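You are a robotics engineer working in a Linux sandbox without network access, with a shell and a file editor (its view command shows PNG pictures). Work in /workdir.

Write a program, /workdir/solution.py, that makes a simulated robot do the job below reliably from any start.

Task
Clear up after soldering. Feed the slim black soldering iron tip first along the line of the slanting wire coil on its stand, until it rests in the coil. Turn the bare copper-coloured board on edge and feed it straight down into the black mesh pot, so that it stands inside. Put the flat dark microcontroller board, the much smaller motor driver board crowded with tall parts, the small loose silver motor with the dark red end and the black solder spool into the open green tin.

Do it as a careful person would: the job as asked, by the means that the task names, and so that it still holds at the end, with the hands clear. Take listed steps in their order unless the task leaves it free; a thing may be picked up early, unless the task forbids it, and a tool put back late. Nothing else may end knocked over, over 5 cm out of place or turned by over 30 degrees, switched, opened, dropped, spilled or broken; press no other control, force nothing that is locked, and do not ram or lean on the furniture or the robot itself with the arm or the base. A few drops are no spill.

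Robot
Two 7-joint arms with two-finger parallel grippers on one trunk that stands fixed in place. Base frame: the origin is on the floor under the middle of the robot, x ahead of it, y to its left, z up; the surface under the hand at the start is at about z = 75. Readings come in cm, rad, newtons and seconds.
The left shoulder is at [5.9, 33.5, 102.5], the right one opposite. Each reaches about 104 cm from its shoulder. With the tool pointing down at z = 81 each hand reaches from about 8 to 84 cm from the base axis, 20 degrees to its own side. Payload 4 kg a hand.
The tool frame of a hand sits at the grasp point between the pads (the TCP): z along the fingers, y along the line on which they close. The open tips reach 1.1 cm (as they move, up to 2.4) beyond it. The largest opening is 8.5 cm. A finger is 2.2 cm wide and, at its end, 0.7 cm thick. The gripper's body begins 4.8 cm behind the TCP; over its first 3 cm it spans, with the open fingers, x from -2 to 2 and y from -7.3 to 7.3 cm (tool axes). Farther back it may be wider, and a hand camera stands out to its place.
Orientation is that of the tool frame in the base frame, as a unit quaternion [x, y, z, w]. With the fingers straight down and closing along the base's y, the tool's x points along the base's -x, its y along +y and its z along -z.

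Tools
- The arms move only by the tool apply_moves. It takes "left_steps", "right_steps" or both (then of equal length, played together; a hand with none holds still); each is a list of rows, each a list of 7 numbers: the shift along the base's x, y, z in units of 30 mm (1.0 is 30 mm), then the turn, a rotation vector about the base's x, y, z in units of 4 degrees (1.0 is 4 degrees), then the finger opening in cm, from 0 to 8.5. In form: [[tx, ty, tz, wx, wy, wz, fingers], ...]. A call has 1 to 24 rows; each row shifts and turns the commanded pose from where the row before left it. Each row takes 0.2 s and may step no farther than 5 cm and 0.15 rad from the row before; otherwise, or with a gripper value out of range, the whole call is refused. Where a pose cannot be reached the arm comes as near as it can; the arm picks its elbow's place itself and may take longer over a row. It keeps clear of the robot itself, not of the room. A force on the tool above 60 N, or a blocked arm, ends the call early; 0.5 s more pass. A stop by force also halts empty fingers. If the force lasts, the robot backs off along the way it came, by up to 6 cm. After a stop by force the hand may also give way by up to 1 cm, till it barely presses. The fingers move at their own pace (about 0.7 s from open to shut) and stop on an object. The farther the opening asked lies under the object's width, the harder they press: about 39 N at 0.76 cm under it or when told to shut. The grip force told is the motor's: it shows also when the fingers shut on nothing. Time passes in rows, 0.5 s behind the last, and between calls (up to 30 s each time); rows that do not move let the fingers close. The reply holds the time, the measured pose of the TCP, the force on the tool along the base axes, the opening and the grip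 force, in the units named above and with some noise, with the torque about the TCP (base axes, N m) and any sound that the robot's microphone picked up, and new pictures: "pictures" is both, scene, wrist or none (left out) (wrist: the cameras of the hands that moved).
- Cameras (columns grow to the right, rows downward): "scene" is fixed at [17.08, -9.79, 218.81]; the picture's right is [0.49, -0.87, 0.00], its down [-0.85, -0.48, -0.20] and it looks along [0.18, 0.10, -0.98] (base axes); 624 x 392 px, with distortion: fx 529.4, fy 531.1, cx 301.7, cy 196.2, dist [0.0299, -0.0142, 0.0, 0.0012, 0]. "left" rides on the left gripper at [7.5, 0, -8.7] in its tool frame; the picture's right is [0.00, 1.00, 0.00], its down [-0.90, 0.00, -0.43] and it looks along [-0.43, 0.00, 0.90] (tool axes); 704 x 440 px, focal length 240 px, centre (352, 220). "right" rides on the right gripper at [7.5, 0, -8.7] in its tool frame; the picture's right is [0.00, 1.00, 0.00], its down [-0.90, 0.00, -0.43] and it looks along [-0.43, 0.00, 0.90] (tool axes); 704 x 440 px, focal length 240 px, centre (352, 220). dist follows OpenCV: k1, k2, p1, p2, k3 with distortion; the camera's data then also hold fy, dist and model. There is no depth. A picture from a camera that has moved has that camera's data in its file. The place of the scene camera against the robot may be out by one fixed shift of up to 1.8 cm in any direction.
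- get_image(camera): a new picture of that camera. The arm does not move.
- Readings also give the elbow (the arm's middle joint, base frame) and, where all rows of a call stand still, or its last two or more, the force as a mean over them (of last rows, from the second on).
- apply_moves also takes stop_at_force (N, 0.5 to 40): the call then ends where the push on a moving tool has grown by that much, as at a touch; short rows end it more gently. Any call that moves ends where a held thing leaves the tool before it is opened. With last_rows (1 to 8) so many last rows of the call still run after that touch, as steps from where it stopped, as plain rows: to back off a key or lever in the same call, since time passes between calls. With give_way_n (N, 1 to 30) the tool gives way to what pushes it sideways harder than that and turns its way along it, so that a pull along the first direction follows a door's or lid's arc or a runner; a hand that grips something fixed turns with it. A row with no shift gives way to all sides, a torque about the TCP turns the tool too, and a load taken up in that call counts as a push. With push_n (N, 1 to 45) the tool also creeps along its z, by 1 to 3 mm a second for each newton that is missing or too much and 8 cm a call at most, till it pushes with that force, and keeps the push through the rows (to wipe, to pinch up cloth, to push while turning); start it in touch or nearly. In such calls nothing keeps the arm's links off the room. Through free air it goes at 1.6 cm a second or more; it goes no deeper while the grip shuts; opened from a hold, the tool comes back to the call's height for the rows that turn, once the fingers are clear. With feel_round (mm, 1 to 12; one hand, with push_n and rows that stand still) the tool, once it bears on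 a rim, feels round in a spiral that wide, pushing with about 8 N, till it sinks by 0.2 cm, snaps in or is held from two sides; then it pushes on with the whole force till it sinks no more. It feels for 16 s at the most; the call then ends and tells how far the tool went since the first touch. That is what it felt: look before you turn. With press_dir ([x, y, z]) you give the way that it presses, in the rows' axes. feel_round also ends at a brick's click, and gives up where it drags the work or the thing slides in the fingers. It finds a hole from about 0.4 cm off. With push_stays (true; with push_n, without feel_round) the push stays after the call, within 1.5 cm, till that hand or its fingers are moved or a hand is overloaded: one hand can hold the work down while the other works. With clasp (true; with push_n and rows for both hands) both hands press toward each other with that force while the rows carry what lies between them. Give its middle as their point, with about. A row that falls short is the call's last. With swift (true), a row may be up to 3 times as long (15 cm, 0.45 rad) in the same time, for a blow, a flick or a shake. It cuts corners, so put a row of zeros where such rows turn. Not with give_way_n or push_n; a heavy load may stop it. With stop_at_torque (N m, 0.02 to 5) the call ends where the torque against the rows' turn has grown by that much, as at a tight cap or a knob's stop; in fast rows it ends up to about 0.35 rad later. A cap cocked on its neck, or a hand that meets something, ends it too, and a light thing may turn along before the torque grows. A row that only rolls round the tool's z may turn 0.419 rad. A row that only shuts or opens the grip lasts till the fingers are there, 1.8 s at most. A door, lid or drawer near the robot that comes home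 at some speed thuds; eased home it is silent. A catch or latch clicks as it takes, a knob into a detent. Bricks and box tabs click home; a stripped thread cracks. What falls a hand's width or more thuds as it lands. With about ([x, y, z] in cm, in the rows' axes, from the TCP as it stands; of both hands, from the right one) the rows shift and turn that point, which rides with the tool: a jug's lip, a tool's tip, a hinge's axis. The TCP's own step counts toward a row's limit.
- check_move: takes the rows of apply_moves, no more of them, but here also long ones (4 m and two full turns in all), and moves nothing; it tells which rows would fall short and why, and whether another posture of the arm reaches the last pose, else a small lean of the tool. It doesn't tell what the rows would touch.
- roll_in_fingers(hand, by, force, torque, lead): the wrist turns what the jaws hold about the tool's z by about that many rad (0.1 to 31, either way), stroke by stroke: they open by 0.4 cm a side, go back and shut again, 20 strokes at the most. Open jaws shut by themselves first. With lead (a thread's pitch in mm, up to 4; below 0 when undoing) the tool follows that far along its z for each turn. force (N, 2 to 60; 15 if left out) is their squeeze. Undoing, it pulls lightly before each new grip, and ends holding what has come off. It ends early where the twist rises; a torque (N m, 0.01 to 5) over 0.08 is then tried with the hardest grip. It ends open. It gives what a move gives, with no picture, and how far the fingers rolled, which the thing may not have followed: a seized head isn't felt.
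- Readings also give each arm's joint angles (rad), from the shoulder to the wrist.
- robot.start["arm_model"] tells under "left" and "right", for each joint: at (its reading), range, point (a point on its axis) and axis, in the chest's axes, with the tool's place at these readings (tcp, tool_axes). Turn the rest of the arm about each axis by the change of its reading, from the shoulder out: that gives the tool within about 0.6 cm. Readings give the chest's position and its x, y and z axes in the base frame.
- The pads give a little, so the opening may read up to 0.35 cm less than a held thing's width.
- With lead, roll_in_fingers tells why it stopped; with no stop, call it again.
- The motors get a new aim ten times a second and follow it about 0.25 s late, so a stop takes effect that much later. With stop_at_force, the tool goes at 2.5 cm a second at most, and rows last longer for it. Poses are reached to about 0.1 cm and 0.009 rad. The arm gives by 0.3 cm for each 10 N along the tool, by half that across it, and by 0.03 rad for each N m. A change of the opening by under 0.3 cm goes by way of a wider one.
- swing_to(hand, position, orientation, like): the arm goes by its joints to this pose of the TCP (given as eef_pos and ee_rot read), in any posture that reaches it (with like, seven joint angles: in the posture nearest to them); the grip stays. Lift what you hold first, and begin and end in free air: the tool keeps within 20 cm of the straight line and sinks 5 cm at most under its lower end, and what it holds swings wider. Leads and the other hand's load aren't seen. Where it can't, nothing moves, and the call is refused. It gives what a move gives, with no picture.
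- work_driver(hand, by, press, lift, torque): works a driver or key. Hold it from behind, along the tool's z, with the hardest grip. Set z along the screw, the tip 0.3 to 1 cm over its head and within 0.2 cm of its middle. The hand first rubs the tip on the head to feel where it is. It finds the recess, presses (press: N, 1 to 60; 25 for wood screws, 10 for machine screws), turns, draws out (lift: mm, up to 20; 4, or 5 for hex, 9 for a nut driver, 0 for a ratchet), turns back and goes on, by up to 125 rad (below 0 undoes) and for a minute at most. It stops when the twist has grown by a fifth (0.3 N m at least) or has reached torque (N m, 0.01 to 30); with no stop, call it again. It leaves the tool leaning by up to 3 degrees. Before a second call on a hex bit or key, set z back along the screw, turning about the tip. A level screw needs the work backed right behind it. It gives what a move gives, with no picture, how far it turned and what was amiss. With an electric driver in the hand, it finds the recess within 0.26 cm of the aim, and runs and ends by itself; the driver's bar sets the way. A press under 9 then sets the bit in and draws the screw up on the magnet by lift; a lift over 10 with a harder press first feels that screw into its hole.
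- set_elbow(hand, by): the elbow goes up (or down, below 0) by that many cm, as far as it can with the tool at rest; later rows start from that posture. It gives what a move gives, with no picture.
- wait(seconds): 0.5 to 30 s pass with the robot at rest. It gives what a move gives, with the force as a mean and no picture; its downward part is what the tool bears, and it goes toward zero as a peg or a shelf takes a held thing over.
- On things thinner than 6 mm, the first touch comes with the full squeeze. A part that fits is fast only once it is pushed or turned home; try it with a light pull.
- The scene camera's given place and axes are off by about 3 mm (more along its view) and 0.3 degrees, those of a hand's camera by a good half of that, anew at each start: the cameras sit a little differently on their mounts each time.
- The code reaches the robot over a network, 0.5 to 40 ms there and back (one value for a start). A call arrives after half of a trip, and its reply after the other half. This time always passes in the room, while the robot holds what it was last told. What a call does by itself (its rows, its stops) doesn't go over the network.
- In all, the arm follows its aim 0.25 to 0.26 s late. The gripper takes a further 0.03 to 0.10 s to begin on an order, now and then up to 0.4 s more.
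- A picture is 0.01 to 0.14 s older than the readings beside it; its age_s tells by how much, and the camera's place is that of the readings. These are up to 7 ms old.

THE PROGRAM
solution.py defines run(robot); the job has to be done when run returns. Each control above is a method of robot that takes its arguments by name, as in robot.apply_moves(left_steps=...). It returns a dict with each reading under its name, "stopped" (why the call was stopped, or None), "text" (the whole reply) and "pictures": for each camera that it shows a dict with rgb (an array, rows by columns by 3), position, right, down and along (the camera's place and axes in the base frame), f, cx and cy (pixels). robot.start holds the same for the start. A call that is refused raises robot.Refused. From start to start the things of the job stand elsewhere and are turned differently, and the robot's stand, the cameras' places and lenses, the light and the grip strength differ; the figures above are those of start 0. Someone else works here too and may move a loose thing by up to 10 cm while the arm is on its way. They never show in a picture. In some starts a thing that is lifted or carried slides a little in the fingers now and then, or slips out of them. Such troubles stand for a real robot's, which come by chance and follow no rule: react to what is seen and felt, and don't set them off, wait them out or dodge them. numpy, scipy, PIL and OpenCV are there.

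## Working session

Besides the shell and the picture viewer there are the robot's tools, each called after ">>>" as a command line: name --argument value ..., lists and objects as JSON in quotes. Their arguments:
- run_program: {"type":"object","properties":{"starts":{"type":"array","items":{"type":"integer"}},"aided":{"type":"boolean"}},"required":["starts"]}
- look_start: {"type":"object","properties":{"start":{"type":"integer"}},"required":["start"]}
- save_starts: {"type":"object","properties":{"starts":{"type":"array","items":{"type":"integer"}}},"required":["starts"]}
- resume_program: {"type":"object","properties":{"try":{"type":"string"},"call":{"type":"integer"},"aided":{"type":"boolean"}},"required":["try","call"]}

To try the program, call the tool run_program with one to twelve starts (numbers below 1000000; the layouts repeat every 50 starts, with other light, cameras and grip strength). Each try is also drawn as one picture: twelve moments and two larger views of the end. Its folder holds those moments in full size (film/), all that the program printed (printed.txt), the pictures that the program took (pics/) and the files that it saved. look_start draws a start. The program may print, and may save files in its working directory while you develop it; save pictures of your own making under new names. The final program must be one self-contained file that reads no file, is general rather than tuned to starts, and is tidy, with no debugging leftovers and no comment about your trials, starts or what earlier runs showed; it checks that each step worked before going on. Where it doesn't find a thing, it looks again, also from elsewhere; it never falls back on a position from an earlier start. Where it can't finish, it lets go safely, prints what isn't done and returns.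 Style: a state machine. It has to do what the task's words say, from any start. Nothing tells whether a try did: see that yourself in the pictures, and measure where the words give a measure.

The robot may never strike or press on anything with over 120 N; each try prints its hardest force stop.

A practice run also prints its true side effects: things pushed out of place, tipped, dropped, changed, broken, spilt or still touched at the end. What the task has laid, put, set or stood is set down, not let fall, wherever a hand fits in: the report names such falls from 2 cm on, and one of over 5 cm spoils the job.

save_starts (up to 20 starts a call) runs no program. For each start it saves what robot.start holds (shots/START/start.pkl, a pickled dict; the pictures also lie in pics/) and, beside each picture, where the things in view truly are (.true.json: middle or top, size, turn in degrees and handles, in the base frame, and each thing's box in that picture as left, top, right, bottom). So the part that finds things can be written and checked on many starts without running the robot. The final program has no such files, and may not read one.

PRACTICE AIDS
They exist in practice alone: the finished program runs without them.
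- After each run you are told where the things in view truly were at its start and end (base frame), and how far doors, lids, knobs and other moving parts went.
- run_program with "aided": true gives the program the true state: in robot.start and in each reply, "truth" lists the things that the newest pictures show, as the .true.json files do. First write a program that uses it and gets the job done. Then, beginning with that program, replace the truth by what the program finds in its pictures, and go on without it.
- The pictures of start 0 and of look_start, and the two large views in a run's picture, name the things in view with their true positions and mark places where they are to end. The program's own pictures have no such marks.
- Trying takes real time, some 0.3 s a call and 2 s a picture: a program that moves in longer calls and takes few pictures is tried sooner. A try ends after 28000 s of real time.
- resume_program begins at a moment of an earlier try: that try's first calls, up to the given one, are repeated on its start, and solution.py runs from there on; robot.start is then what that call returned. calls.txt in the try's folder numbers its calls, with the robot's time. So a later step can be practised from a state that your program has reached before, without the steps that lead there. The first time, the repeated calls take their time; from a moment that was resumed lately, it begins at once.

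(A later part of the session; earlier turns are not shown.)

```bash
cd /workdir; cat src/a_head.py src/b_models.py
```

```text
"""Clears the bench after soldering.

The iron is fed into the coil of its stand, the copper board is stood in the mesh pot, and the
controller, the driver board, the motor and the spool are set into the tin. Everything is found
with the two hand cameras. Lengths are in cm, in the base frame; angles are in degrees unless
a name says otherwise.
"""
import functools
import heapq
import itertools
from dataclasses import dataclass, field, replace

import cv2
import numpy as np
from scipy import ndimage
from scipy.optimize import least_squares, minimize
from scipy.spatial import cKDTree
from scipy.spatial.transform import Rotation

BENCH = 75.0                                    # height of the bench top
WORK_AREA = (28.0, -68.0, 92.0, 68.0)           # x0, y0, x1, y1 of all that the hands can reach
UP = np.array([0.0, 0.0, 1.0])


# ---------------------------------------------------------------- geometry

def unit(v):
    v = np.asarray(v, float)
    return v / np.linalg.norm(v)


def wrap(angle, period=360.0):
    return (angle + period / 2) % period - period / 2


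def turn(axis, angle):
    """Rotation matrix for a turn about an axis."""
    return cv2.Rodrigues(unit(axis) * np.radians(angle))[0]


def heading(angle):
    return np.array([np.cos(np.radians(angle)), np.sin(np.radians(angle)), 0.0])


def bearing(v):
    return float(np.degrees(np.arctan2(v[1], v[0])))


def ramp(x, low, high):
    return np.minimum(np.maximum((x - low) / (high - low), 0), 1)


def cheapest_first(options, surcharge):
    """Yields (cost, option) by rising cost, and works out the dear part of a cost only where it matters.

    The options come as (cost, option), by rising cost; those with no finite cost are left out.
    """
    judged = []
    for count, (cost, option) in enumerate(options):
        while judged and judged[0][0] <= cost:
            yield heapq.heappop(judged)[::2]
        if np.isfinite(cost):
            heapq.heappush(judged, (cost + surcharge(option), count, option))
    yield from (entry[::2] for entry in sorted(judged) if np.isfinite(entry[0]))


def by_cost(options):
    return sorted((option for option in options if np.isfinite(option[0])), key=lambda option: option[0])


@dataclass(frozen=True)
class Pose:
    p: np.ndarray
    R: np.ndarray = field(default_factory=lambda: np.eye(3))

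    def __matmul__(self, other):
        return Pose(self.p + self.R @ other.p, self.R @ other.R)

    def inverse(self):
        return Pose(-self.R.T @ self.p, self.R.T)

    def apply(self, points):
        return np.asarray(points, float) @ self.R.T + self.p

    def local(self, points):
        return (np.asarray(points, float) - self.p) @ self.R

    def shifted(self, by):
        return Pose(self.p + by, self.R)

    def back(self, distance):
        """The pose drawn back along its own z."""
        return self.shifted(-distance * self.R[:, 2])

    def gap(self, other):
        """Distance and angle to another pose."""
        angle = np.arccos(min(1.0, max(-1.0, (np.sum(self.R * other.R) - 1) / 2)))
        return float(np.linalg.norm(self.p - other.p)), float(np.degrees(angle))

    @property
    def yaw(self):
        return bearing(self.R[:, 0])


def standing(x, y, yaw, z=BENCH):
    """Pose of a thing that rests on a level surface."""
    return Pose(np.array([x, y, z], float), turn(UP, yaw))


def pointing_down(azimuth, pitch=0.0, roll=0.0):
    """Tool axes with the camera side toward `azimuth`; a positive pitch tips the fingers that way."""
    level = np.column_stack([heading(azimuth), heading(azimuth - 90), -UP])
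    return level @ turn([0, 1, 0], pitch) @ turn([1, 0, 0], roll)


# ---------------------------------------------------------------- what the things look like

@dataclass(frozen=True)
class Mark:
    """Points, at one height in a thing's own frame, where a cue is expected (or ruled out)."""
    cue: str
    z: float
    points: np.ndarray
    weight: float = 1.0
    normals: np.ndarray = None                  # directions across an edge, in rad
    absent: bool = False


def segment(a, b, spacing=0.12):
    count = max(2, int(np.linalg.norm(np.subtract(b, a)) / spacing))
    return np.linspace(a, b, count)


def edges(z, lines, weight=1.0, absent=False):
    parts = [segment(a, b) for a, b in lines]
    normals = [np.full(len(p), np.arctan2(*(p[-1] - p[0])[::-1]) + np.pi / 2) for p in parts]
    return Mark('edge', z, np.vstack(parts), weight, np.concatenate(normals), absent)


def outline(x, y, corner=0.0):
    """The sides of a rectangle with these half sizes."""
    a, b = x - corner, y - corner
    return [((-a, y), (a, y)), ((-a, -y), (a, -y)), ((x, -b), (x, b)), ((-x, -b), (-x, b))]


def circle(radius, spacing=0.12):
    angles = np.linspace(0, 2 * np.pi, max(6, int(2 * np.pi * radius / spacing)), endpoint=False)
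    return radius * np.column_stack([np.cos(angles), np.sin(angles)])


def rings(z, radii, weight=1.0):
    points = np.vstack([circle(r) for r in radii])
    return Mark('edge', z, points, weight, np.arctan2(points[:, 1], points[:, 0]))


def patch(cue, z, boxes, weight=1.0, absent=False):
    """A cue that fills boxes given as (x0, x1, y0, y1)."""
    points = []
    for x0, x1, y0, y1 in boxes:
        spacing = max(0.12, np.sqrt((x1 - x0) * (y1 - y0) / 600))
        xs, ys = (np.linspace(a, b, max(1, round((b - a) / spacing)) + 1) for a, b in ((x0, x1), (y0, y1)))
        points += itertools.product(xs, ys)
    return Mark(cue, z, np.array(points), weight, absent=absent)


def stroke(cue, z, lines, weight=1.0, absent=False):
    return Mark(cue, z, np.vstack([segment(a, b) for a, b in lines]), weight, absent=absent)


def border(cue, z, x, y, weight=1.0, absent=False):
    return stroke(cue, z, outline(x, y), weight, absent)


def hoop(cue, z, radii, weight=1.0, absent=False):
    return Mark(cue, z, np.vstack([circle(r) for r in radii]), weight, absent=absent)


@dataclass(frozen=True, eq=False)
class Model:
    """A thing in one of its resting positions; its frame is under its middle, on the surface."""
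    name: str
    size: tuple
    marks: tuple
    period: float                               # turn after which it looks the same; 0 if round
    sure: float                                 # score from which a match counts
    round: bool = False

    @property
    def radius(self):
        return max(np.linalg.norm(m.points, axis=1).max() for m in self.marks)


COIL_SLANT = 55.0
COIL_AXIS = np.array([np.cos(np.radians(COIL_SLANT)), 0.0, np.sin(np.radians(COIL_SLANT))])
COIL_SEAT = np.array([-1.89, 0.0, 1.2])         # where the tip comes to rest, in the stand's frame
COIL_LENGTH = 5.7
COIL_MOUTH = COIL_SEAT + COIL_LENGTH * COIL_AXIS


def coil_slice(z, half):
    x = COIL_SEAT[0] + (z - COIL_SEAT[2]) / np.tan(np.radians(COIL_SLANT))
    return patch('brass', z, [(x - half, x + half, -half, half)], 0.6)


def blade_edges(z, side):
    """The leading or trailing edges of the drone's propeller, which reaches out over the bench."""
    widths = ((1.8, 0.5), (4.0, 0.9), (5.8, 1.15), (7.5, 1.05), (9.4, 0.72), (11.0, 0.25))
    return edges(z, [((end * a[0], end * side * a[1]), (end * b[0], end * side * b[1]))
                     for end in (1, -1) for a, b in zip(widths, widths[1:])])


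MODELS = [
    Model('tin', (17.0, 13.0, 5.0), (
        edges(5.0, outline(8.4, 6.4, 0.8)),
        patch('green', 3.5, [(-8, 8, -6, 6)]),
        border('green', 5.0, 8.0, 6.0),
        border('green', 5.0, 9.1, 7.1, absent=True)), 180, 0.55),
    Model('board', (5.0, 6.6, 0.16), (
        edges(0.16, outline(2.5, 3.3)),
        patch('copper', 0.16, [(-2.3, 2.3, -3.1, 3.1)]),
        border('copper', 0.16, 2.3, 3.1),
        border('copper', 0.16, 2.9, 3.7, 2, absent=True)), 180, 0.6),
    Model('pot', (8.0, 8.0, 9.8), (
        rings(9.8, (3.72, 4.0), 3),
        rings(0.3, (3.75, 3.95)),
        hoop('coloured', 9.8, (3.86,), 2, absent=True)), 0, 0.33, round=True),
    Model('stand', (6.0, 3.0, 6.4), (
        edges(0.3, outline(3.0, 1.5)),
        coil_slice(2.05, 0.4), coil_slice(3.5, 0.5), coil_slice(5.0, 0.6),
        border('brass', 3.5, 3.4, 2.2, 2, absent=True)), 360, 0.55),
    Model('iron', (12.5, 1.3, 1.3), (
        edges(0.65, [((-5.8, 0.6), (-0.5, 0.66)), ((0.8, 0.52), (3.3, 0.52))], 0.7),
        edges(0.65, [((-5.8, -0.6), (-0.5, -0.66)), ((0.8, -0.52), (3.3, -0.52))], 0.7),
        edges(0.65, [((3.8, y), (6.0, y / 3)) for y in (-0.2, 0.2)]),
        edges(0.65, [((3.55, -0.5), (3.55, 0.5))], 0.5),
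        edges(0.65, [((-6.25, -0.3), (-6.25, 0.3))], 0.3),
        stroke('white', 0.65, [((3.7, 0), (6.0, 0))], 0.7),
        stroke('dark', 0.65, [((-1.0, y), (3.3, y)) for y in (-0.36, 0.36)], 0.7),
        edges(0.65, [((4.0, y), (6.0, y)) for y in (-0.65, 0.65)], absent=True),
        edges(0.65, [((6.6, y), (7.6, y)) for y in (-0.2, 0.2)], absent=True),
        edges(0.65, [((-7.6, y), (-6.7, y)) for y in (-0.6, -0.2, 0.2, 0.6)], absent=True),
        edges(0.65, [((-6.0, y), (6.0, y)) for y in (-1.4, 1.4)], absent=True),
        stroke('white', 0.65, [((6.6, 0), (7.6, 0))], absent=True),
        stroke('busy', 0.65, [((4.2, y), (6.0, y)) for y in (-0.65, 0.65)], 2, absent=True),
        stroke('coloured', 0.65, [((-6.0, 0), (6.0, 0))], 2, absent=True)), 360, 0.4),
    Model('controller', (5.6, 6.9, 1.4), (
        edges(0.3, outline(2.8, 3.45)),
        patch('blue', 0.3, [(-2.5, 2.5, -3.3, 2.9)]),
        border('blue', 0.3, 3.3, 3.95, 2, absent=True),
        patch('brass', 1.05, [(-2.7, -2.55, -1.1, 3.1)], 0.4),
        patch('brass', 1.05, [(2.55, 2.7, -1.1, 3.1)], 0.4),
        patch('white', 0.65, [(-1.25, -0.45, -1.55, -1.25), (-0.2, 1.0, -2.15, -1.85),
                             (-1.5, -1.0, -3.3, -2.8)], 0.4)), 360, 0.36),
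    Model('driver', (4.4, 2.4, 2.7), (
        patch('busy', 1.5, [(-1.6, 1.7, -0.8, 0.8)]),
        stroke('brass', 1.5, [((-1.85, 0.6), (-1.25, 0.0))]),
        stroke('brass', 2.05, [((-1.3, 0.0), (0.1, 0.85))]),
        stroke('brass', 2.4, [((0.7, 0.5), (1.1, 0.25)), ((1.2, -0.7), (1.4, -0.9))], 0.7),
        stroke('white', 2.4, [((-0.3, -0.55), (1.4, 0.0)), ((0.3, 0.2), (0.55, -0.25))]),
        stroke('white', 1.5, [((1.6, -0.1), (2.0, -0.1))], 0.5),
        patch('red', 0.65, [(-0.9, -0.3, 0.25, 0.6)], 0.7),
        patch('blue', 0.3, [(-1.1, 0.0, -1.1, -0.75), (0.0, 1.5, 0.9, 1.15)]),
        edges(0.3, [((-1.2, y), (1.5, y)) for y in (-1.2, 1.2)], 0.5),
        border('busy', 1.5, 2.9, 1.9, 2, absent=True),
        border('copper', 1.5, 2.9, 1.9, 3, absent=True),
        stroke('white', 2.05, [((-1.3, 0.0), (0.0, 0.8))], absent=True),
        stroke('brass', 2.4, [((-0.1, -0.5), (0.9, -0.2))], absent=True)), 360, 0.46),
    Model('motor', (2.4, 2.8, 2.4), (
        edges(1.5, [((-1.22, -1.3), (-1.22, 1.3)), ((1.22, -1.3), (1.22, 1.3))]),
        patch('white', 2.05, [(-1.1, 1.1, -0.9, 1.25)]),
        patch('red', 2.05, [(-1.1, 1.1, -1.45, -1.1)], 0.7),
        patch('white', 1.5, [(-0.1, 0.1, 1.6, 2.2)], 0.3),
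        patch('white', 1.5, [(-1.9, -1.6, -1.5, 1.5), (1.6, 1.9, -1.5, 1.5), (-1.2, 1.2, -2.0, -1.5)],
              2, absent=True)), 360, 0.46),
    Model('spool', (4.4, 4.4, 3.4), (
        rings(2.05, (2.17,)),
        rings(2.05, (1.62,)),
        hoop('brass', 2.05, (0.12, 0.3), 0.7),
        hoop('dark', 2.05, (1.2, 1.9), 1.5),
        hoop('brass', 2.05, (1.2, 1.9), 2, absent=True)), 0, 0.55, round=True),
    Model('propeller', (22.8, 2.4, 24.3), (
        blade_edges(22.0, -1),
        blade_edges(22.6, 1),
        hoop('brass', 20.0, (0.9, 1.2), 0.7),
        stroke('coloured', 22.6, [((3 * x, 0), (9 * x, 0)) for x in (1, -1)], absent=True),
        stroke('busy', 22.6, [((6 * x, 0), (9 * x, 0)) for x in (1, -1)], absent=True)), 180, 0.35),
]


# Marks for things that don't lie level. The coil's are in the frame of the iron that rests in it.
COIL_MARKS = (patch('brass', 0.6, [(0.7, 3.3, -0.65, 0.65)]),
              stroke('brass', 0.6, [((0.5, y), (3.5, y)) for y in (-1.1, 1.1)], 2, absent=True),
              stroke('brass', 0.6, [((0.0, -0.6), (0.0, 0.6))], 2, absent=True))
HANDLE_MARKS = (edges(0.6, [((-5.6, 0.62), (-0.2, 0.64))]),
                edges(0.6, [((-5.6, -0.62), (-0.2, -0.64))]),
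                edges(0.6, [((-6.25, -0.3), (-6.25, 0.3))], 0.3),
                edges(0.6, [((-5.6, y), (-0.2, y)) for y in (-1.4, 1.4)], absent=True))
SHADED_BOARD_MARKS = (patch('coloured', 0.08, [(-2.3, 2.3, -3.1, 3.1)]),
                      border('coloured', 0.08, 2.2, 3.0),
                      border('coloured', 0.08, 3.0, 4.1, 2, absent=True))
```

```bash
cd /workdir; cat src/b2_shapes.py src/d_arm.py src/z_dev.py
```

```text
# ---------------------------------------------------------------- shapes and grasps

CAMERA = Pose(np.array([7.5, 0.0, -8.7]), turn([0, 1, 0], -25.5) @ turn(UP, 90))     # in its tool frame
TIN_FLOOR = POT_FLOOR = BENCH + 0.4
POT_RIM, POT_RADIUS = BENCH + 9.8, 3.72
SHOULDER = np.array([3.5, 0.0, 0.6])            # where the iron's handle ends, in its frame


def tip_reach(opening):
    """How far the finger tips stand out beyond the TCP."""
    return np.sqrt(5.75 ** 2 - (opening / 2 - 0.55) ** 2) - 3.3


@functools.lru_cache(maxsize=256)
def gripper_boxes(opening):
    """Boxes (x0, y0, z0, x1, y1, z1) round the hand, in the tool frame and mirrored in y."""
    pad, tip = opening / 2, tip_reach(opening)
    levels = np.linspace(tip - 4.8, -6.5, 4)
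    widths = np.linspace(pad + 3.1, 6.3 + 0.12 * opening, 4)
    return np.array([
        (-1.1, pad, tip - 0.7, 1.1, pad + 0.7, tip),
        (-1.1, pad, tip - 3.0, 1.1, pad + 1.3, tip - 0.7),
        (-1.1, pad, tip - 3.7, 1.1, pad + 1.9, tip - 3.0),
        (-1.8, pad, tip - 4.2, 1.8, pad + 2.3, tip - 3.7),
        (-1.9, pad, tip - 4.8, 1.9, pad + 2.7, tip - 4.2),
        *((-2.0, pad * (1 - k / 3), levels[k], 2.0, widths[k], levels[k - 1]) for k in range(1, 4)),
        (-2.0, 0.0, -9.0, 2.0, widths[-1], -6.5),
        (-3.8, 0.0, -14.0, 3.8, 3.8, -7.8),
        (3.8, 0.0, -11.4, 9.8, 1.9, -8.2),
        (-5.6, 0.0, -11.6, -3.8, 1.8, -8.2),
        (3.5, 0.0, -16.5, 8.0, 4.5, -14.0),
        (-4.7, 0.0, -37.0, 4.7, 4.7, -14.0)])


def corners(box):
    return np.array(list(itertools.product(*np.reshape(box, (2, 3)).T)))


def bounds(model):
    x, y, z = model.size
    return np.array([-x / 2, -y / 2, 0, x / 2, y / 2, z])


def box_distance(points, boxes):
    """Distance of each point from the nearest of the boxes."""
    squares = 0
    for axis, values in enumerate(np.ascontiguousarray(points.T)):
        squares = squares + np.maximum(np.maximum(boxes[:, [axis]] - values, values - boxes[:, [axis + 3]]), 0) ** 2
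    return np.sqrt(squares.min(axis=0))


def finger_points(opening):
    """Points on the edges of the fingers and the front of the gripper, in the tool frame."""
    points = [segment(a, b, 0.4) for box in gripper_boxes(opening)[:9]
              for a, b in itertools.combinations(corners(box), 2) if np.sum(a != b) == 1]
    return np.vstack([np.vstack(points) * (1, side, 1) for side in (1, -1)])


def surface(model):
    """Points on a thing's walls and top, in its own frame."""
    x, y, z = np.array(model.size) * (0.5, 0.5, 1)
    if model.name == 'stand':
        across = np.array([np.cross([0, 1, 0], COIL_AXIS), [0, 1, 0]])
        coil = [COIL_SEAT + s * COIL_AXIS + circle(0.85, 0.6) @ across for s in np.linspace(-0.5, COIL_LENGTH, 10)]
        plate = np.vstack([segment((*a, 0.3), (*b, 0.3), 0.5) for a, b in outline(x, y)])
        return np.vstack([plate, *coil])
    if model.name == 'propeller':
        hub = [np.column_stack([circle(1.6, 0.5), np.full(20, h)]) for h in np.arange(15.5, z)]
        return np.vstack([*hub, *(segment((-x, side * y / 2, 22.3), (x, side * y / 2, 22.3), 0.5) for side in (1, -1))])
    loops = []
    scales = {'tin': (1, 0.965), 'pot': (1,)}.get(model.name, (1, 0.6, 0.2))
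    for scale in scales:
        loop = circle(x, 0.5) if model.round else np.vstack([segment(a, b, 0.45) for a, b in outline(x, y)])
        heights = np.arange(z, 0, -0.9) if scale > 0.9 else [z]
        loops += [np.column_stack([loop * scale, np.full(len(loop), h)]) for h in heights]
    return np.vstack(loops)


@dataclass(frozen=True)
class Grasp:
    tool: Pose                                  # in the thing's frame
    width: float
    opening: float
    cost: float


def grasps(azimuths, width, point, lowest, pitches, rolls=(0,), spare=(1.8, 0.9), cost=0.0):
    """Grasps round a point of a thing that leave the fingers `lowest` above the surface."""
    for azimuth, pitch, roll, extra in itertools.product(azimuths, pitches, rolls, spare):
        R = pointing_down(azimuth, pitch, roll)
        depth = (point[2] - lowest - 1.1 * abs(R[2, 0]) - (width / 2 + extra / 2 + 0.3) * abs(R[2, 1])) / -R[2, 2]
        tool = Pose(np.array(point) + R[:, 2] * (depth - tip_reach(width)), R)
        lean = abs(pitch - pitches[0]) + max(-pitch - 12, 0) + 1.5 * abs(roll)
        yield Grasp(tool, width, min(width + extra, 8.5), cost + lean / 25 + 0.6 * (spare[0] - extra))


def edge_grasps(azimuths, width, cost=0.0):
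    """Grasps of the thin board: the hand leans, so that a corner of each pad bites its edge."""
    for azimuth, pitch in itertools.product(azimuths, (-20, 20)):
        R = pointing_down(azimuth, pitch)
        corner = np.array([-1.1 * np.sign(pitch), 0, tip_reach(width + 0.7)])
        yield Grasp(Pose(-R @ corner, R), width, width + 0.7, cost)


LEANS = (0, 12, -12, 24, -24, 34, -34)
GRASPS = {
    'iron': [*grasps((0,), 1.2, (-0.9, 0, 0.6), 0.08, (10, 0, 18), spare=(1.6, 0.8))],
    'board': [*edge_grasps((90, 270), 5.0), *edge_grasps((0, 180), 6.6, cost=1.5)],
    'controller': [*grasps((90, 270), 5.6, (0, 0.3, 0.7), 0.12, LEANS),
                   *grasps((0, 180), 6.9, (0, 0, 0.7), 0.12, LEANS, spare=(1.4, 0.9), cost=2.0)],
    'driver': [*grasps((0, 180), 2.4, (0, 0, 1.3), 0.25, LEANS, (0, 10, -10)),
               *grasps((90, 270), 4.4, (0, 0, 1.3), 0.25, LEANS, cost=2.0)],
    'motor': [*grasps((90, 270), 2.4, (0, 0, 1.2), 0.2, LEANS, (0, 10, -10, 20, -20))],
    'spool': [*grasps(range(0, 360, 15), 4.4, (0, 0, 1.2), 0.5, LEANS)]}


@dataclass(frozen=True)
class Load:
    """A thing in a hand."""
    model: Model
    pose: Pose                                  # in the tool frame
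    width: float


class Obstacles:
    """Points that the hand has to keep away from, each with a margin of its own."""

    def __init__(self, things, clutter):
        points = [match.pose.apply(SURFACES[match.model]) for match in things]
        self.points = np.vstack([*points, clutter])
        self.margins = np.zeros(len(self.points))
        self.margins[len(self.points) - len(clutter):] = np.where(clutter[:, 2] > BENCH + 12, 2.0, 0.0)

    def room(self, tool, opening, load=None):
        """Free room round the hand and what it holds, up to 3 cm."""
        q = tool.local(self.points)
        near = (abs(q[:, 0] - 1) < 14) & (abs(q[:, 1]) < 11) & (abs(q[:, 2] + 15) < 27)
        q, margins = q[near], self.margins[near]
        distance = box_distance(np.column_stack([q[:, 0], abs(q[:, 1]), q[:, 2]]), gripper_boxes(round(opening, 1)))
        if load:
            distance = np.minimum(distance, solid_distance(load.model, load.pose.local(q)))
        return float(np.min(distance - margins, initial=3.0))

    def gaps(self, frame, grid, levels):
        """For each level and each cell of a grid in this frame, the distance to all that comes up so far."""
        q = frame.local(self.points)
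        cells = np.round((q[:, 1::-1] - grid.origin[::-1]) * grid.per_cm).astype(int)
        inside = np.all((cells >= 0) & (cells < grid.shape), axis=1) & (q[:, 2] < levels[-1] + 4)
        tops = np.full(grid.shape, -9.0, np.float32)
        np.maximum.at(tops, tuple(cells[inside].T), q[inside, 2])
        tops = cv2.morphologyEx(tops, cv2.MORPH_CLOSE, np.ones((int(1.5 * grid.per_cm) | 1,) * 2, np.uint8))
        return np.array([cv2.distanceTransform(np.uint8(tops < z), cv2.DIST_L2, 5) for z in levels]) / grid.per_cm


def solid_distance(model, points):
    """Distance from a thing of points given in its frame."""
    if model.round:
        points = np.column_stack([np.hypot(*points[:, :2].T), np.zeros(len(points)), points[:, 2]])
    return box_distance(points, bounds(model)[None])


def lowest_point(tool, opening, load=None):
    boxes = gripper_boxes(round(opening, 1))
    up = tool.R[2] * (1, -np.sign(tool.R[2, 1]), 1)
    low = tool.p[2] + np.minimum(boxes[:, :3] * up, boxes[:, 3:] * up).sum(axis=1).min()
    return min(low, (tool @ load.pose).apply(corners(bounds(load.model)))[:, 2].min()) if load else low


SURFACES = {model: surface(model) for model in MODELS}


# ---------------------------------------------------------------- the hands

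class Trouble(Exception):
    """A step went wrong and has to be taken up again."""


class Dropped(Trouble):
    def __init__(self, match):
        super().__init__(f'the {match.model.name} left the fingers')
        self.match = match


def swing_and_azimuth(R):
    """Splits tool axes into the lean from straight down (a rotation vector) and the turn about the vertical."""
    size = np.hypot(R[0, 2], R[1, 2])
    swing = np.array([R[1, 2], -R[0, 2], 0.0]) * np.arctan2(size, -R[2, 2]) / max(size, 1e-9)
    return swing, bearing(cv2.Rodrigues(-swing)[0] @ R[:, 0])


class Hand:
    """One arm with its gripper and camera."""

    def __init__(self, robot, side, readings):
        self.robot, self.side, self.readings = robot, side, readings
        self.sign = 1 if side == 'left' else -1
        self.shoulder = np.array([5.9, 33.5 * self.sign, 102.5])
        self.home = Pose(np.array([40.0, 42.0 * self.sign, 106.0]), pointing_down(0))
        self.usual_posture = list(readings[f'{side}_joint angles'])
        self.aim = 8.5                          # the opening last asked for
        self.load = None
        self.mount = Pose(np.zeros(3))
        self.bench_colour = np.full(3, 40.0)

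    @property
    def pose(self):
        return Pose(np.array(self.readings[f'{self.side}_eef_pos'], float),
                    Rotation.from_quat(self.readings[f'{self.side}_ee_rot']).as_matrix())

    @property
    def width(self):
        return float(np.clip(self.readings[f'{self.side}_grip_width'], 0, 8.5))

    @property
    def wound_up(self):
        """Whether the shoulder has turned round toward its stop."""
        return abs(self.readings[f'{self.side}_joint angles'][0]) > 2.3

    def outward(self, pose):
        """From the shoulder to the wrist."""
        return pose.back(31).p - self.shoulder

    def azimuth(self, pose):
        """The camera side's azimuth, counted so that it never passes the wrist's stop."""
        arm = bearing(self.outward(pose))
        return arm + wrap(swing_and_azimuth(pose.R)[1] - arm)

    def strain(self, pose):
        """How near a pose lies to the arm's limits; infinite beyond them."""
        arm = self.outward(pose)
        span = np.linalg.norm(arm)
        twist = abs(self.azimuth(pose) - bearing(arm))
        if not 25 < span < 71.5 or twist > 150:
            return np.inf
        dip = np.degrees(np.arccos((span ** 2 + 31.4 ** 2 - 42.1 ** 2) / (2 * span * 31.4)))
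        forearm = turn([-arm[1], arm[0], 0], dip) @ arm / span
        bend = np.degrees(np.arccos(np.clip(forearm @ pose.R[:, 2], -1, 1)))
        if bend > 110:
            return np.inf
        return float(ramp(span, 65, 71.5) + ramp(twist, 90, 150) + ramp(bend, 95, 110) + ramp(bend, 20, 0))

    def between(self, a, b, step, angle, eased=False):
        """Poses from a to b, no farther apart than this step and angle."""
        swings = [swing_and_azimuth(pose.R)[0] for pose in (a, b)]
        first, last = self.azimuth(a), self.azimuth(b)
        total = np.degrees(np.linalg.norm(swings[1] - swings[0])) + abs(last - first)
        count = max(np.linalg.norm(b.p - a.p) / step, total / angle, 1e-3)
        shares = np.linspace(0, 1, int(np.ceil(count * (1.5 if eased else 1))) + 1)[1:]
        if eased:
            shares = shares ** 2 * (3 - 2 * shares)
        return [Pose(a.p + (b.p - a.p) * t, cv2.Rodrigues(swings[0] * (1 - t) + swings[1] * t)[0]
                     @ pointing_down(first + (last - first) * t)) for t in shares]

    def rows(self, poses):
        chain = [self.pose, *poses]
        return [[*map(float, (b.p - a.p) / 3), *map(float, np.degrees(Rotation.from_matrix(b.R @ a.R.T).as_rotvec()) / 4),
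                 float(self.aim)] for a, b in zip(chain, chain[1:])]

    def can_follow(self, waypoints):
        """Asks the robot whether the arm gets through these poses."""
        try:
            reply = self.robot.check_move(**{f'{self.side}_steps': self.rows(self.path(waypoints, 40, 50)[:24])})
        except self.robot.Refused:
            return False
        return not reply.get(f'{self.side} hand would fall short')

    def play(self, rows, guard=None):
        """Plays rows; tells whether the guard force ended them."""
        for first in range(0, len(rows), 24):
            options = {'stop_at_force': guard} if guard else {}
            reply = self.robot.apply_moves(**{f'{self.side}_steps': rows[first:first + 24]}, **options)
            self.readings.update(reply)
            stopped = reply['stopped'] or ''
            emptied = 'held thing left' in stopped
            if self.load and (emptied or self.width < max(self.load.width - 0.55, 0.06)):
                load, self.load = self.load, None
                raise Dropped(Match(load.model, self.pose @ load.pose, 0.0))
            if emptied:
                break
            if stopped and guard:
                return True
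            if stopped:
                raise Trouble(f'the {self.side} arm was stopped')
        return False

    def path(self, waypoints, step, angle, eased=False):
        chain = [self.pose, *waypoints]
        return [pose for a, b in zip(chain, chain[1:]) for pose in self.between(a, b, step, angle, eased)]

    def move(self, *waypoints):
        """Goes through free air."""
        step, angle = (3.0, 7.0) if self.load else (4.5, 8.0)
        self.play(self.rows(self.path(waypoints, step, angle, eased=True)))
        distance, angle = self.pose.gap(waypoints[-1])
        if distance > 1.2 or angle > 5:
            raise Trouble(f'the {self.side} arm fell short')

    def swing(self, goal):
        """Goes by the joints into the arm's usual posture."""
        self.readings.update(self.robot.swing_to(hand=self.side, position=goal.p.tolist(), like=self.usual_posture,
                                                 orientation=Rotation.from_matrix(goal.R).as_quat().tolist()))

    def settle(self, goal, tolerance=0.08):
        """Takes out the small error that a move leaves."""
        for _ in range(3):
            distance, angle = self.pose.gap(goal)
            if distance > tolerance or angle > 5 * tolerance:
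                self.play(self.rows([*self.between(self.pose, goal, 1.0, 3.0), goal]))

    def glide(self, *waypoints, step=1.2):
        """Goes gently, close by other things."""
        self.play(self.rows(self.path(waypoints, step, 4.0, eased=True)))

    def creep(self, *waypoints, step, guard):
        """Goes slowly and stops at a touch; tells whether it did."""
        return self.play(self.rows([*self.path(waypoints, step, 2.0), waypoints[-1]]), guard)

    def fingers(self, opening):
        self.aim = float(np.clip(opening, 0, 8.5))
        self.play(self.rows([self.pose] * 3))

    def let_go(self, spare):
        self.load = None
        self.fingers(self.width + spare)

    def look(self):
        picture = self.robot.get_image(camera=self.side)['pictures'][self.side]
        return View(picture, self.mount, self.bench_colour, self.width, self.load)



# ---- development tracing
import pickle, time, traceback, functools
TR={'tin':'battery tin','board':'copper perfboard','pot':'pen pot','stand':'iron stand','iron':'cordless soldering iron','controller':'microcontroller board','driver':'motor driver board','motor':'small brushed motor','spool':'solder spool'}
RESUME=None; LIMIT=650
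def pm(m): return m and (MODELS.index(m.model),m.pose.p,m.pose.R)
def snapshot(j):
    return dict(things={k:pm(m) for k,m in j.world.things.items()},clutter=j.world.clutter,spots=j.world.free_spots,done=set(j.done),roll=j.roll,lost=pm(j.lost),step=j.step,subject=j.subject,hand=j.hand.side,
      hands={h.side:dict(mount=(h.mount.p,h.mount.R),colour=h.bench_colour,aim=h.aim,load=h.load and (*pm(h.load),h.load.width)) for h in j.hands})
def restore(j,s):
    j.world.things={k:Match(MODELS[v[0]],Pose(v[1],v[2]),1.0) for k,v in s['things'].items()}; j.world.clutter=s['clutter'].astype(float); j.world.free_spots=s['spots']
    j.roll=s.get('roll',0); l=s.get('lost'); j.lost=l and Match(MODELS[l[0]],Pose(l[1],l[2]),0); j.done=s['done']; j.step=s['step']; j.subject=s['subject']; j.hand=getattr(j,s['hand'])
    for h in j.hands:
        d=s['hands'][h.side]; h.mount=Pose(*d['mount']); h.bench_colour=d['colour']; h.aim=d['aim']; l=d['load']; h.load=l and Load(MODELS[l[0]],Pose(l[1],l[2]),l[3])
class Spy:
    def __init__(s,robot):
        s.r=robot; s.start=robot.start; s.Refused=robot.Refused; s.log=[]; s.snaps={}; s.held={}; s.q={}; s.n=RESUME[0] if RESUME else 0; s.files=0; s.truth={}; s.last=robot.start; s.state=''; s.job=None; s.note(robot.start); s.t0=time.process_time()
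    def note(s,rep):
        for x in rep.get('truth') or []:
            k=x['name']+('_top' if 'top' in x else ''); o=s.truth.get(k)
            if o and k in TR.values() and 'centre' in x and np.linalg.norm(np.subtract(o['centre'],x['centre']))>0.25 and x['centre'][2]<82 and not any(h.load and TR[h.load.model.name]==k for h in s.job.hands): print('   TRUTH',k,o['centre'],'->',x['centre'],x['yaw'],x.get('tilt'))
            s.truth[k]=x
        if 'clock' in rep: s.last=rep
        if s.n>LIMIT+(RESUME[0] if RESUME else 0): raise RuntimeError('call limit')
        for h in ('left','right'):
            q=rep.get(h+'_joint angles')
            if q is not None and abs(q[0])>1.7 and abs(abs(q[0])-s.q.get(h,0))>0.35: s.q[h]=abs(q[0]); print(f'   [{s.n}] Q',h,np.round(q,1),rep[h+'_eef_pos'])
        for h in s.job.hands if s.job and 'left_eef_pos' in rep else ():
            t=h.load and [x for x in rep.get('truth') or [] if x['name']==TR[h.load.model.name] and 'centre' in x]
            if not h.load: s.held.pop(h.side,None)
            if t:
                tool=Pose(np.array(rep[h.side+'_eef_pos']),Rotation.from_quat(rep[h.side+'_ee_rot']).as_matrix()); P=tool@h.load.pose; t=t[0]
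                d=(t['centre']-P.apply([0,0,h.load.model.size[2]/2]))@tool.R
                a=t.get('tilt',0)-np.degrees(np.arccos(min(1,abs(P.R[2,0 if h.load.model.name=='iron' else 2])))); a=a if t.get('tilt',0)<=90 else 0
                o=s.held.get(h.side)
                if o is None or np.linalg.norm(o[0]-d)>0.22 or abs(o[1]-a)>3: print(f'   [{s.n}] HELD {h.load.model.name} off',d.round(2),round(a,1),'w',rep[h.side+'_grip_width'],'z',round(P.p[2],1)); s.held[h.side]=d,a
        return rep
    def apply_moves(s,**k):
        s.n+=1; rep=s.note(s.r.apply_moves(**k)); h='left' if 'left_steps' in k else 'right'
        if rep['stopped']: print(f"   [{s.n}] {rep['clock']} {h} {rep['stopped'][:60]} p{rep[h+'_eef_pos']} F{rep[h+'_contact_force']} w{rep[h+'_grip_width']}")
        for w in ('thud','click','crack','sound','heard'):
            if w in rep['text']: i=rep['text'].index(w); print('   SOUND',rep['text'][max(0,i-30):i+60].replace('\n',' ')); break
        return rep
    def swing_to(s,**k):
        s.n+=1; rep=s.note(s.r.swing_to(**k)); print(f'   [{s.n}] SWING',rep['text'][:100],rep[k['hand']+'_joint angles']); return rep
    def check_move(s,**k):
        s.n+=1; rep=s.r.check_move(**k)
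        if 'short' in rep['text']: print(f'   [{s.n}] check',rep['text'][:170])
        return rep
    def get_image(s,camera):
        s.n+=1; rep=s.note(s.r.get_image(camera=camera)); pic=dict(rep['pictures'][camera]); pic['png']=cv2.imencode('.png',pic.pop('rgb'))[1]
        h=s.job.left if camera=='left' else s.job.right
        s.log.append(dict(tag=s.state,n=s.n,cam=camera,pic=pic,truth=dict(s.truth),width=h.width,tool=(h.pose.p,h.pose.R),mount=(h.mount.p,h.mount.R),colour=h.bench_colour,subject=s.job.subject,
            load=h.load and (MODELS.index(h.load.model),h.load.pose.p,h.load.pose.R,h.load.width),things={k:(MODELS.index(m.model),m.pose.p,m.pose.R) for k,m in s.job.world.things.items()}))
        if len(s.log)>=70: s.flush()
        return rep
    def flush(s):
        pickle.dump(s.log,open(f'log{s.files:02d}.pkl','wb')); s.files+=1; s.log=[]
def trace(spy):
    def state(n):
        f=getattr(Job,n)
        def g(self):
            spy.snaps[spy.n]=(n,snapshot(self)); spy.state=n; print(f'[{spy.n}] {n} {self.step}/{self.subject} t={spy.last["clock"]} cpu={time.process_time()-spy.t0:.0f}'); return f(self)
        setattr(Job,n,g)
    for n in 'survey move_aside take_iron aim_iron feed_iron leave_iron take_board hand_over feed_board check_board take_part place_part check_part recover find_lost review finish'.split(): state(n)
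    def show(m):
        if m is None: return 'None'
        t=spy.truth.get(TR[m.model.name]); e=''
        if t and spy.start.get('truth'): e=f" err {(m.pose.p[:2]-t['centre'][:2]).round(2)} {wrap(m.pose.yaw-t['yaw']-90*(m.model.name=='iron'),m.model.period or 1):.1f}"
        return f'{m.model.name}#{MODELS.index(m.model)} {m.score:.2f} seen {m.seen:.2f} {m.pose.p.round(2)} {m.pose.yaw:.0f}{e}'
    def after(cls,n,say):
        f=getattr(cls,n)
        def g(*a,**k):
            r=f(*a,**k); say(r,*a); return r
        setattr(cls,n,g)
    after(World,'spot',lambda r,w,name,views,around,radius: print(f'   [{spy.n}] spot r{radius} v{len(views)}',show(r)))
    def mapped(r,w,*a):
        for m in w.things.values(): print('   survey',show(m))
        pickle.dump((w.clutter,w.free_spots),open('clutter.pkl','wb')); print('   clutter',len(w.clutter),'spots',len(w.free_spots))
    after(World,'map_clutter',mapped)
    after(Job,'calibrate',lambda r,j,h,p: print('   mount',h.side,h.mount.p.round(2),np.degrees(Rotation.from_matrix(h.mount.R).as_rotvec()).round(2)))
    after(Sight,'shift',lambda r,s,m,p: print(f'   [{spy.n}] shift',{3:'coil',4:'handle'}[len(m)],r[0][:2].round(2),round(r[1],2)))
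    after(Job,'board_lean',lambda r,j: print(f'   [{spy.n}] lean',r))
    after(World,'covered',lambda r,*a: print(f'   [{spy.n}] covered',r))
    after(Job,'in_place',lambda r,j,n,v: print(f'   [{spy.n}] in_place',n,r))
    after(Hand,'fingers',lambda r,h,o: print(f"   [{spy.n}] fingers {h.side} {o:.2f} w{h.width} g{spy.last[h.side+'_grip_force']} F{spy.last[h.side+'_contact_force']} p{h.pose.p} z{h.pose.R[:,2].round(2)} az{h.azimuth(h.pose):.0f}"))
def run(robot):
    spy=Spy(robot); trace(spy); job=spy.job=Job(spy)
    try:
        if RESUME:
            restore(job,pickle.loads(RESUME[2])); job.run(getattr(job,RESUME[1]))
        else: job.run()
    except Exception: traceback.print_exc(); print(traceback.format_exc())
    spy.flush(); pickle.dump(spy.snaps,open("snaps.pkl","wb"))
    for k in TR.values():
        t=spy.truth.get(k)
        if t and k in (TR['iron'],TR['board']): print('END',k,t['centre'],t['yaw'],t.get('tilt'))
    print('setbacks',{k:v for k,v in job.setbacks.items() if v},'done',len(job.done),'\n'+'.\n'*0)
```

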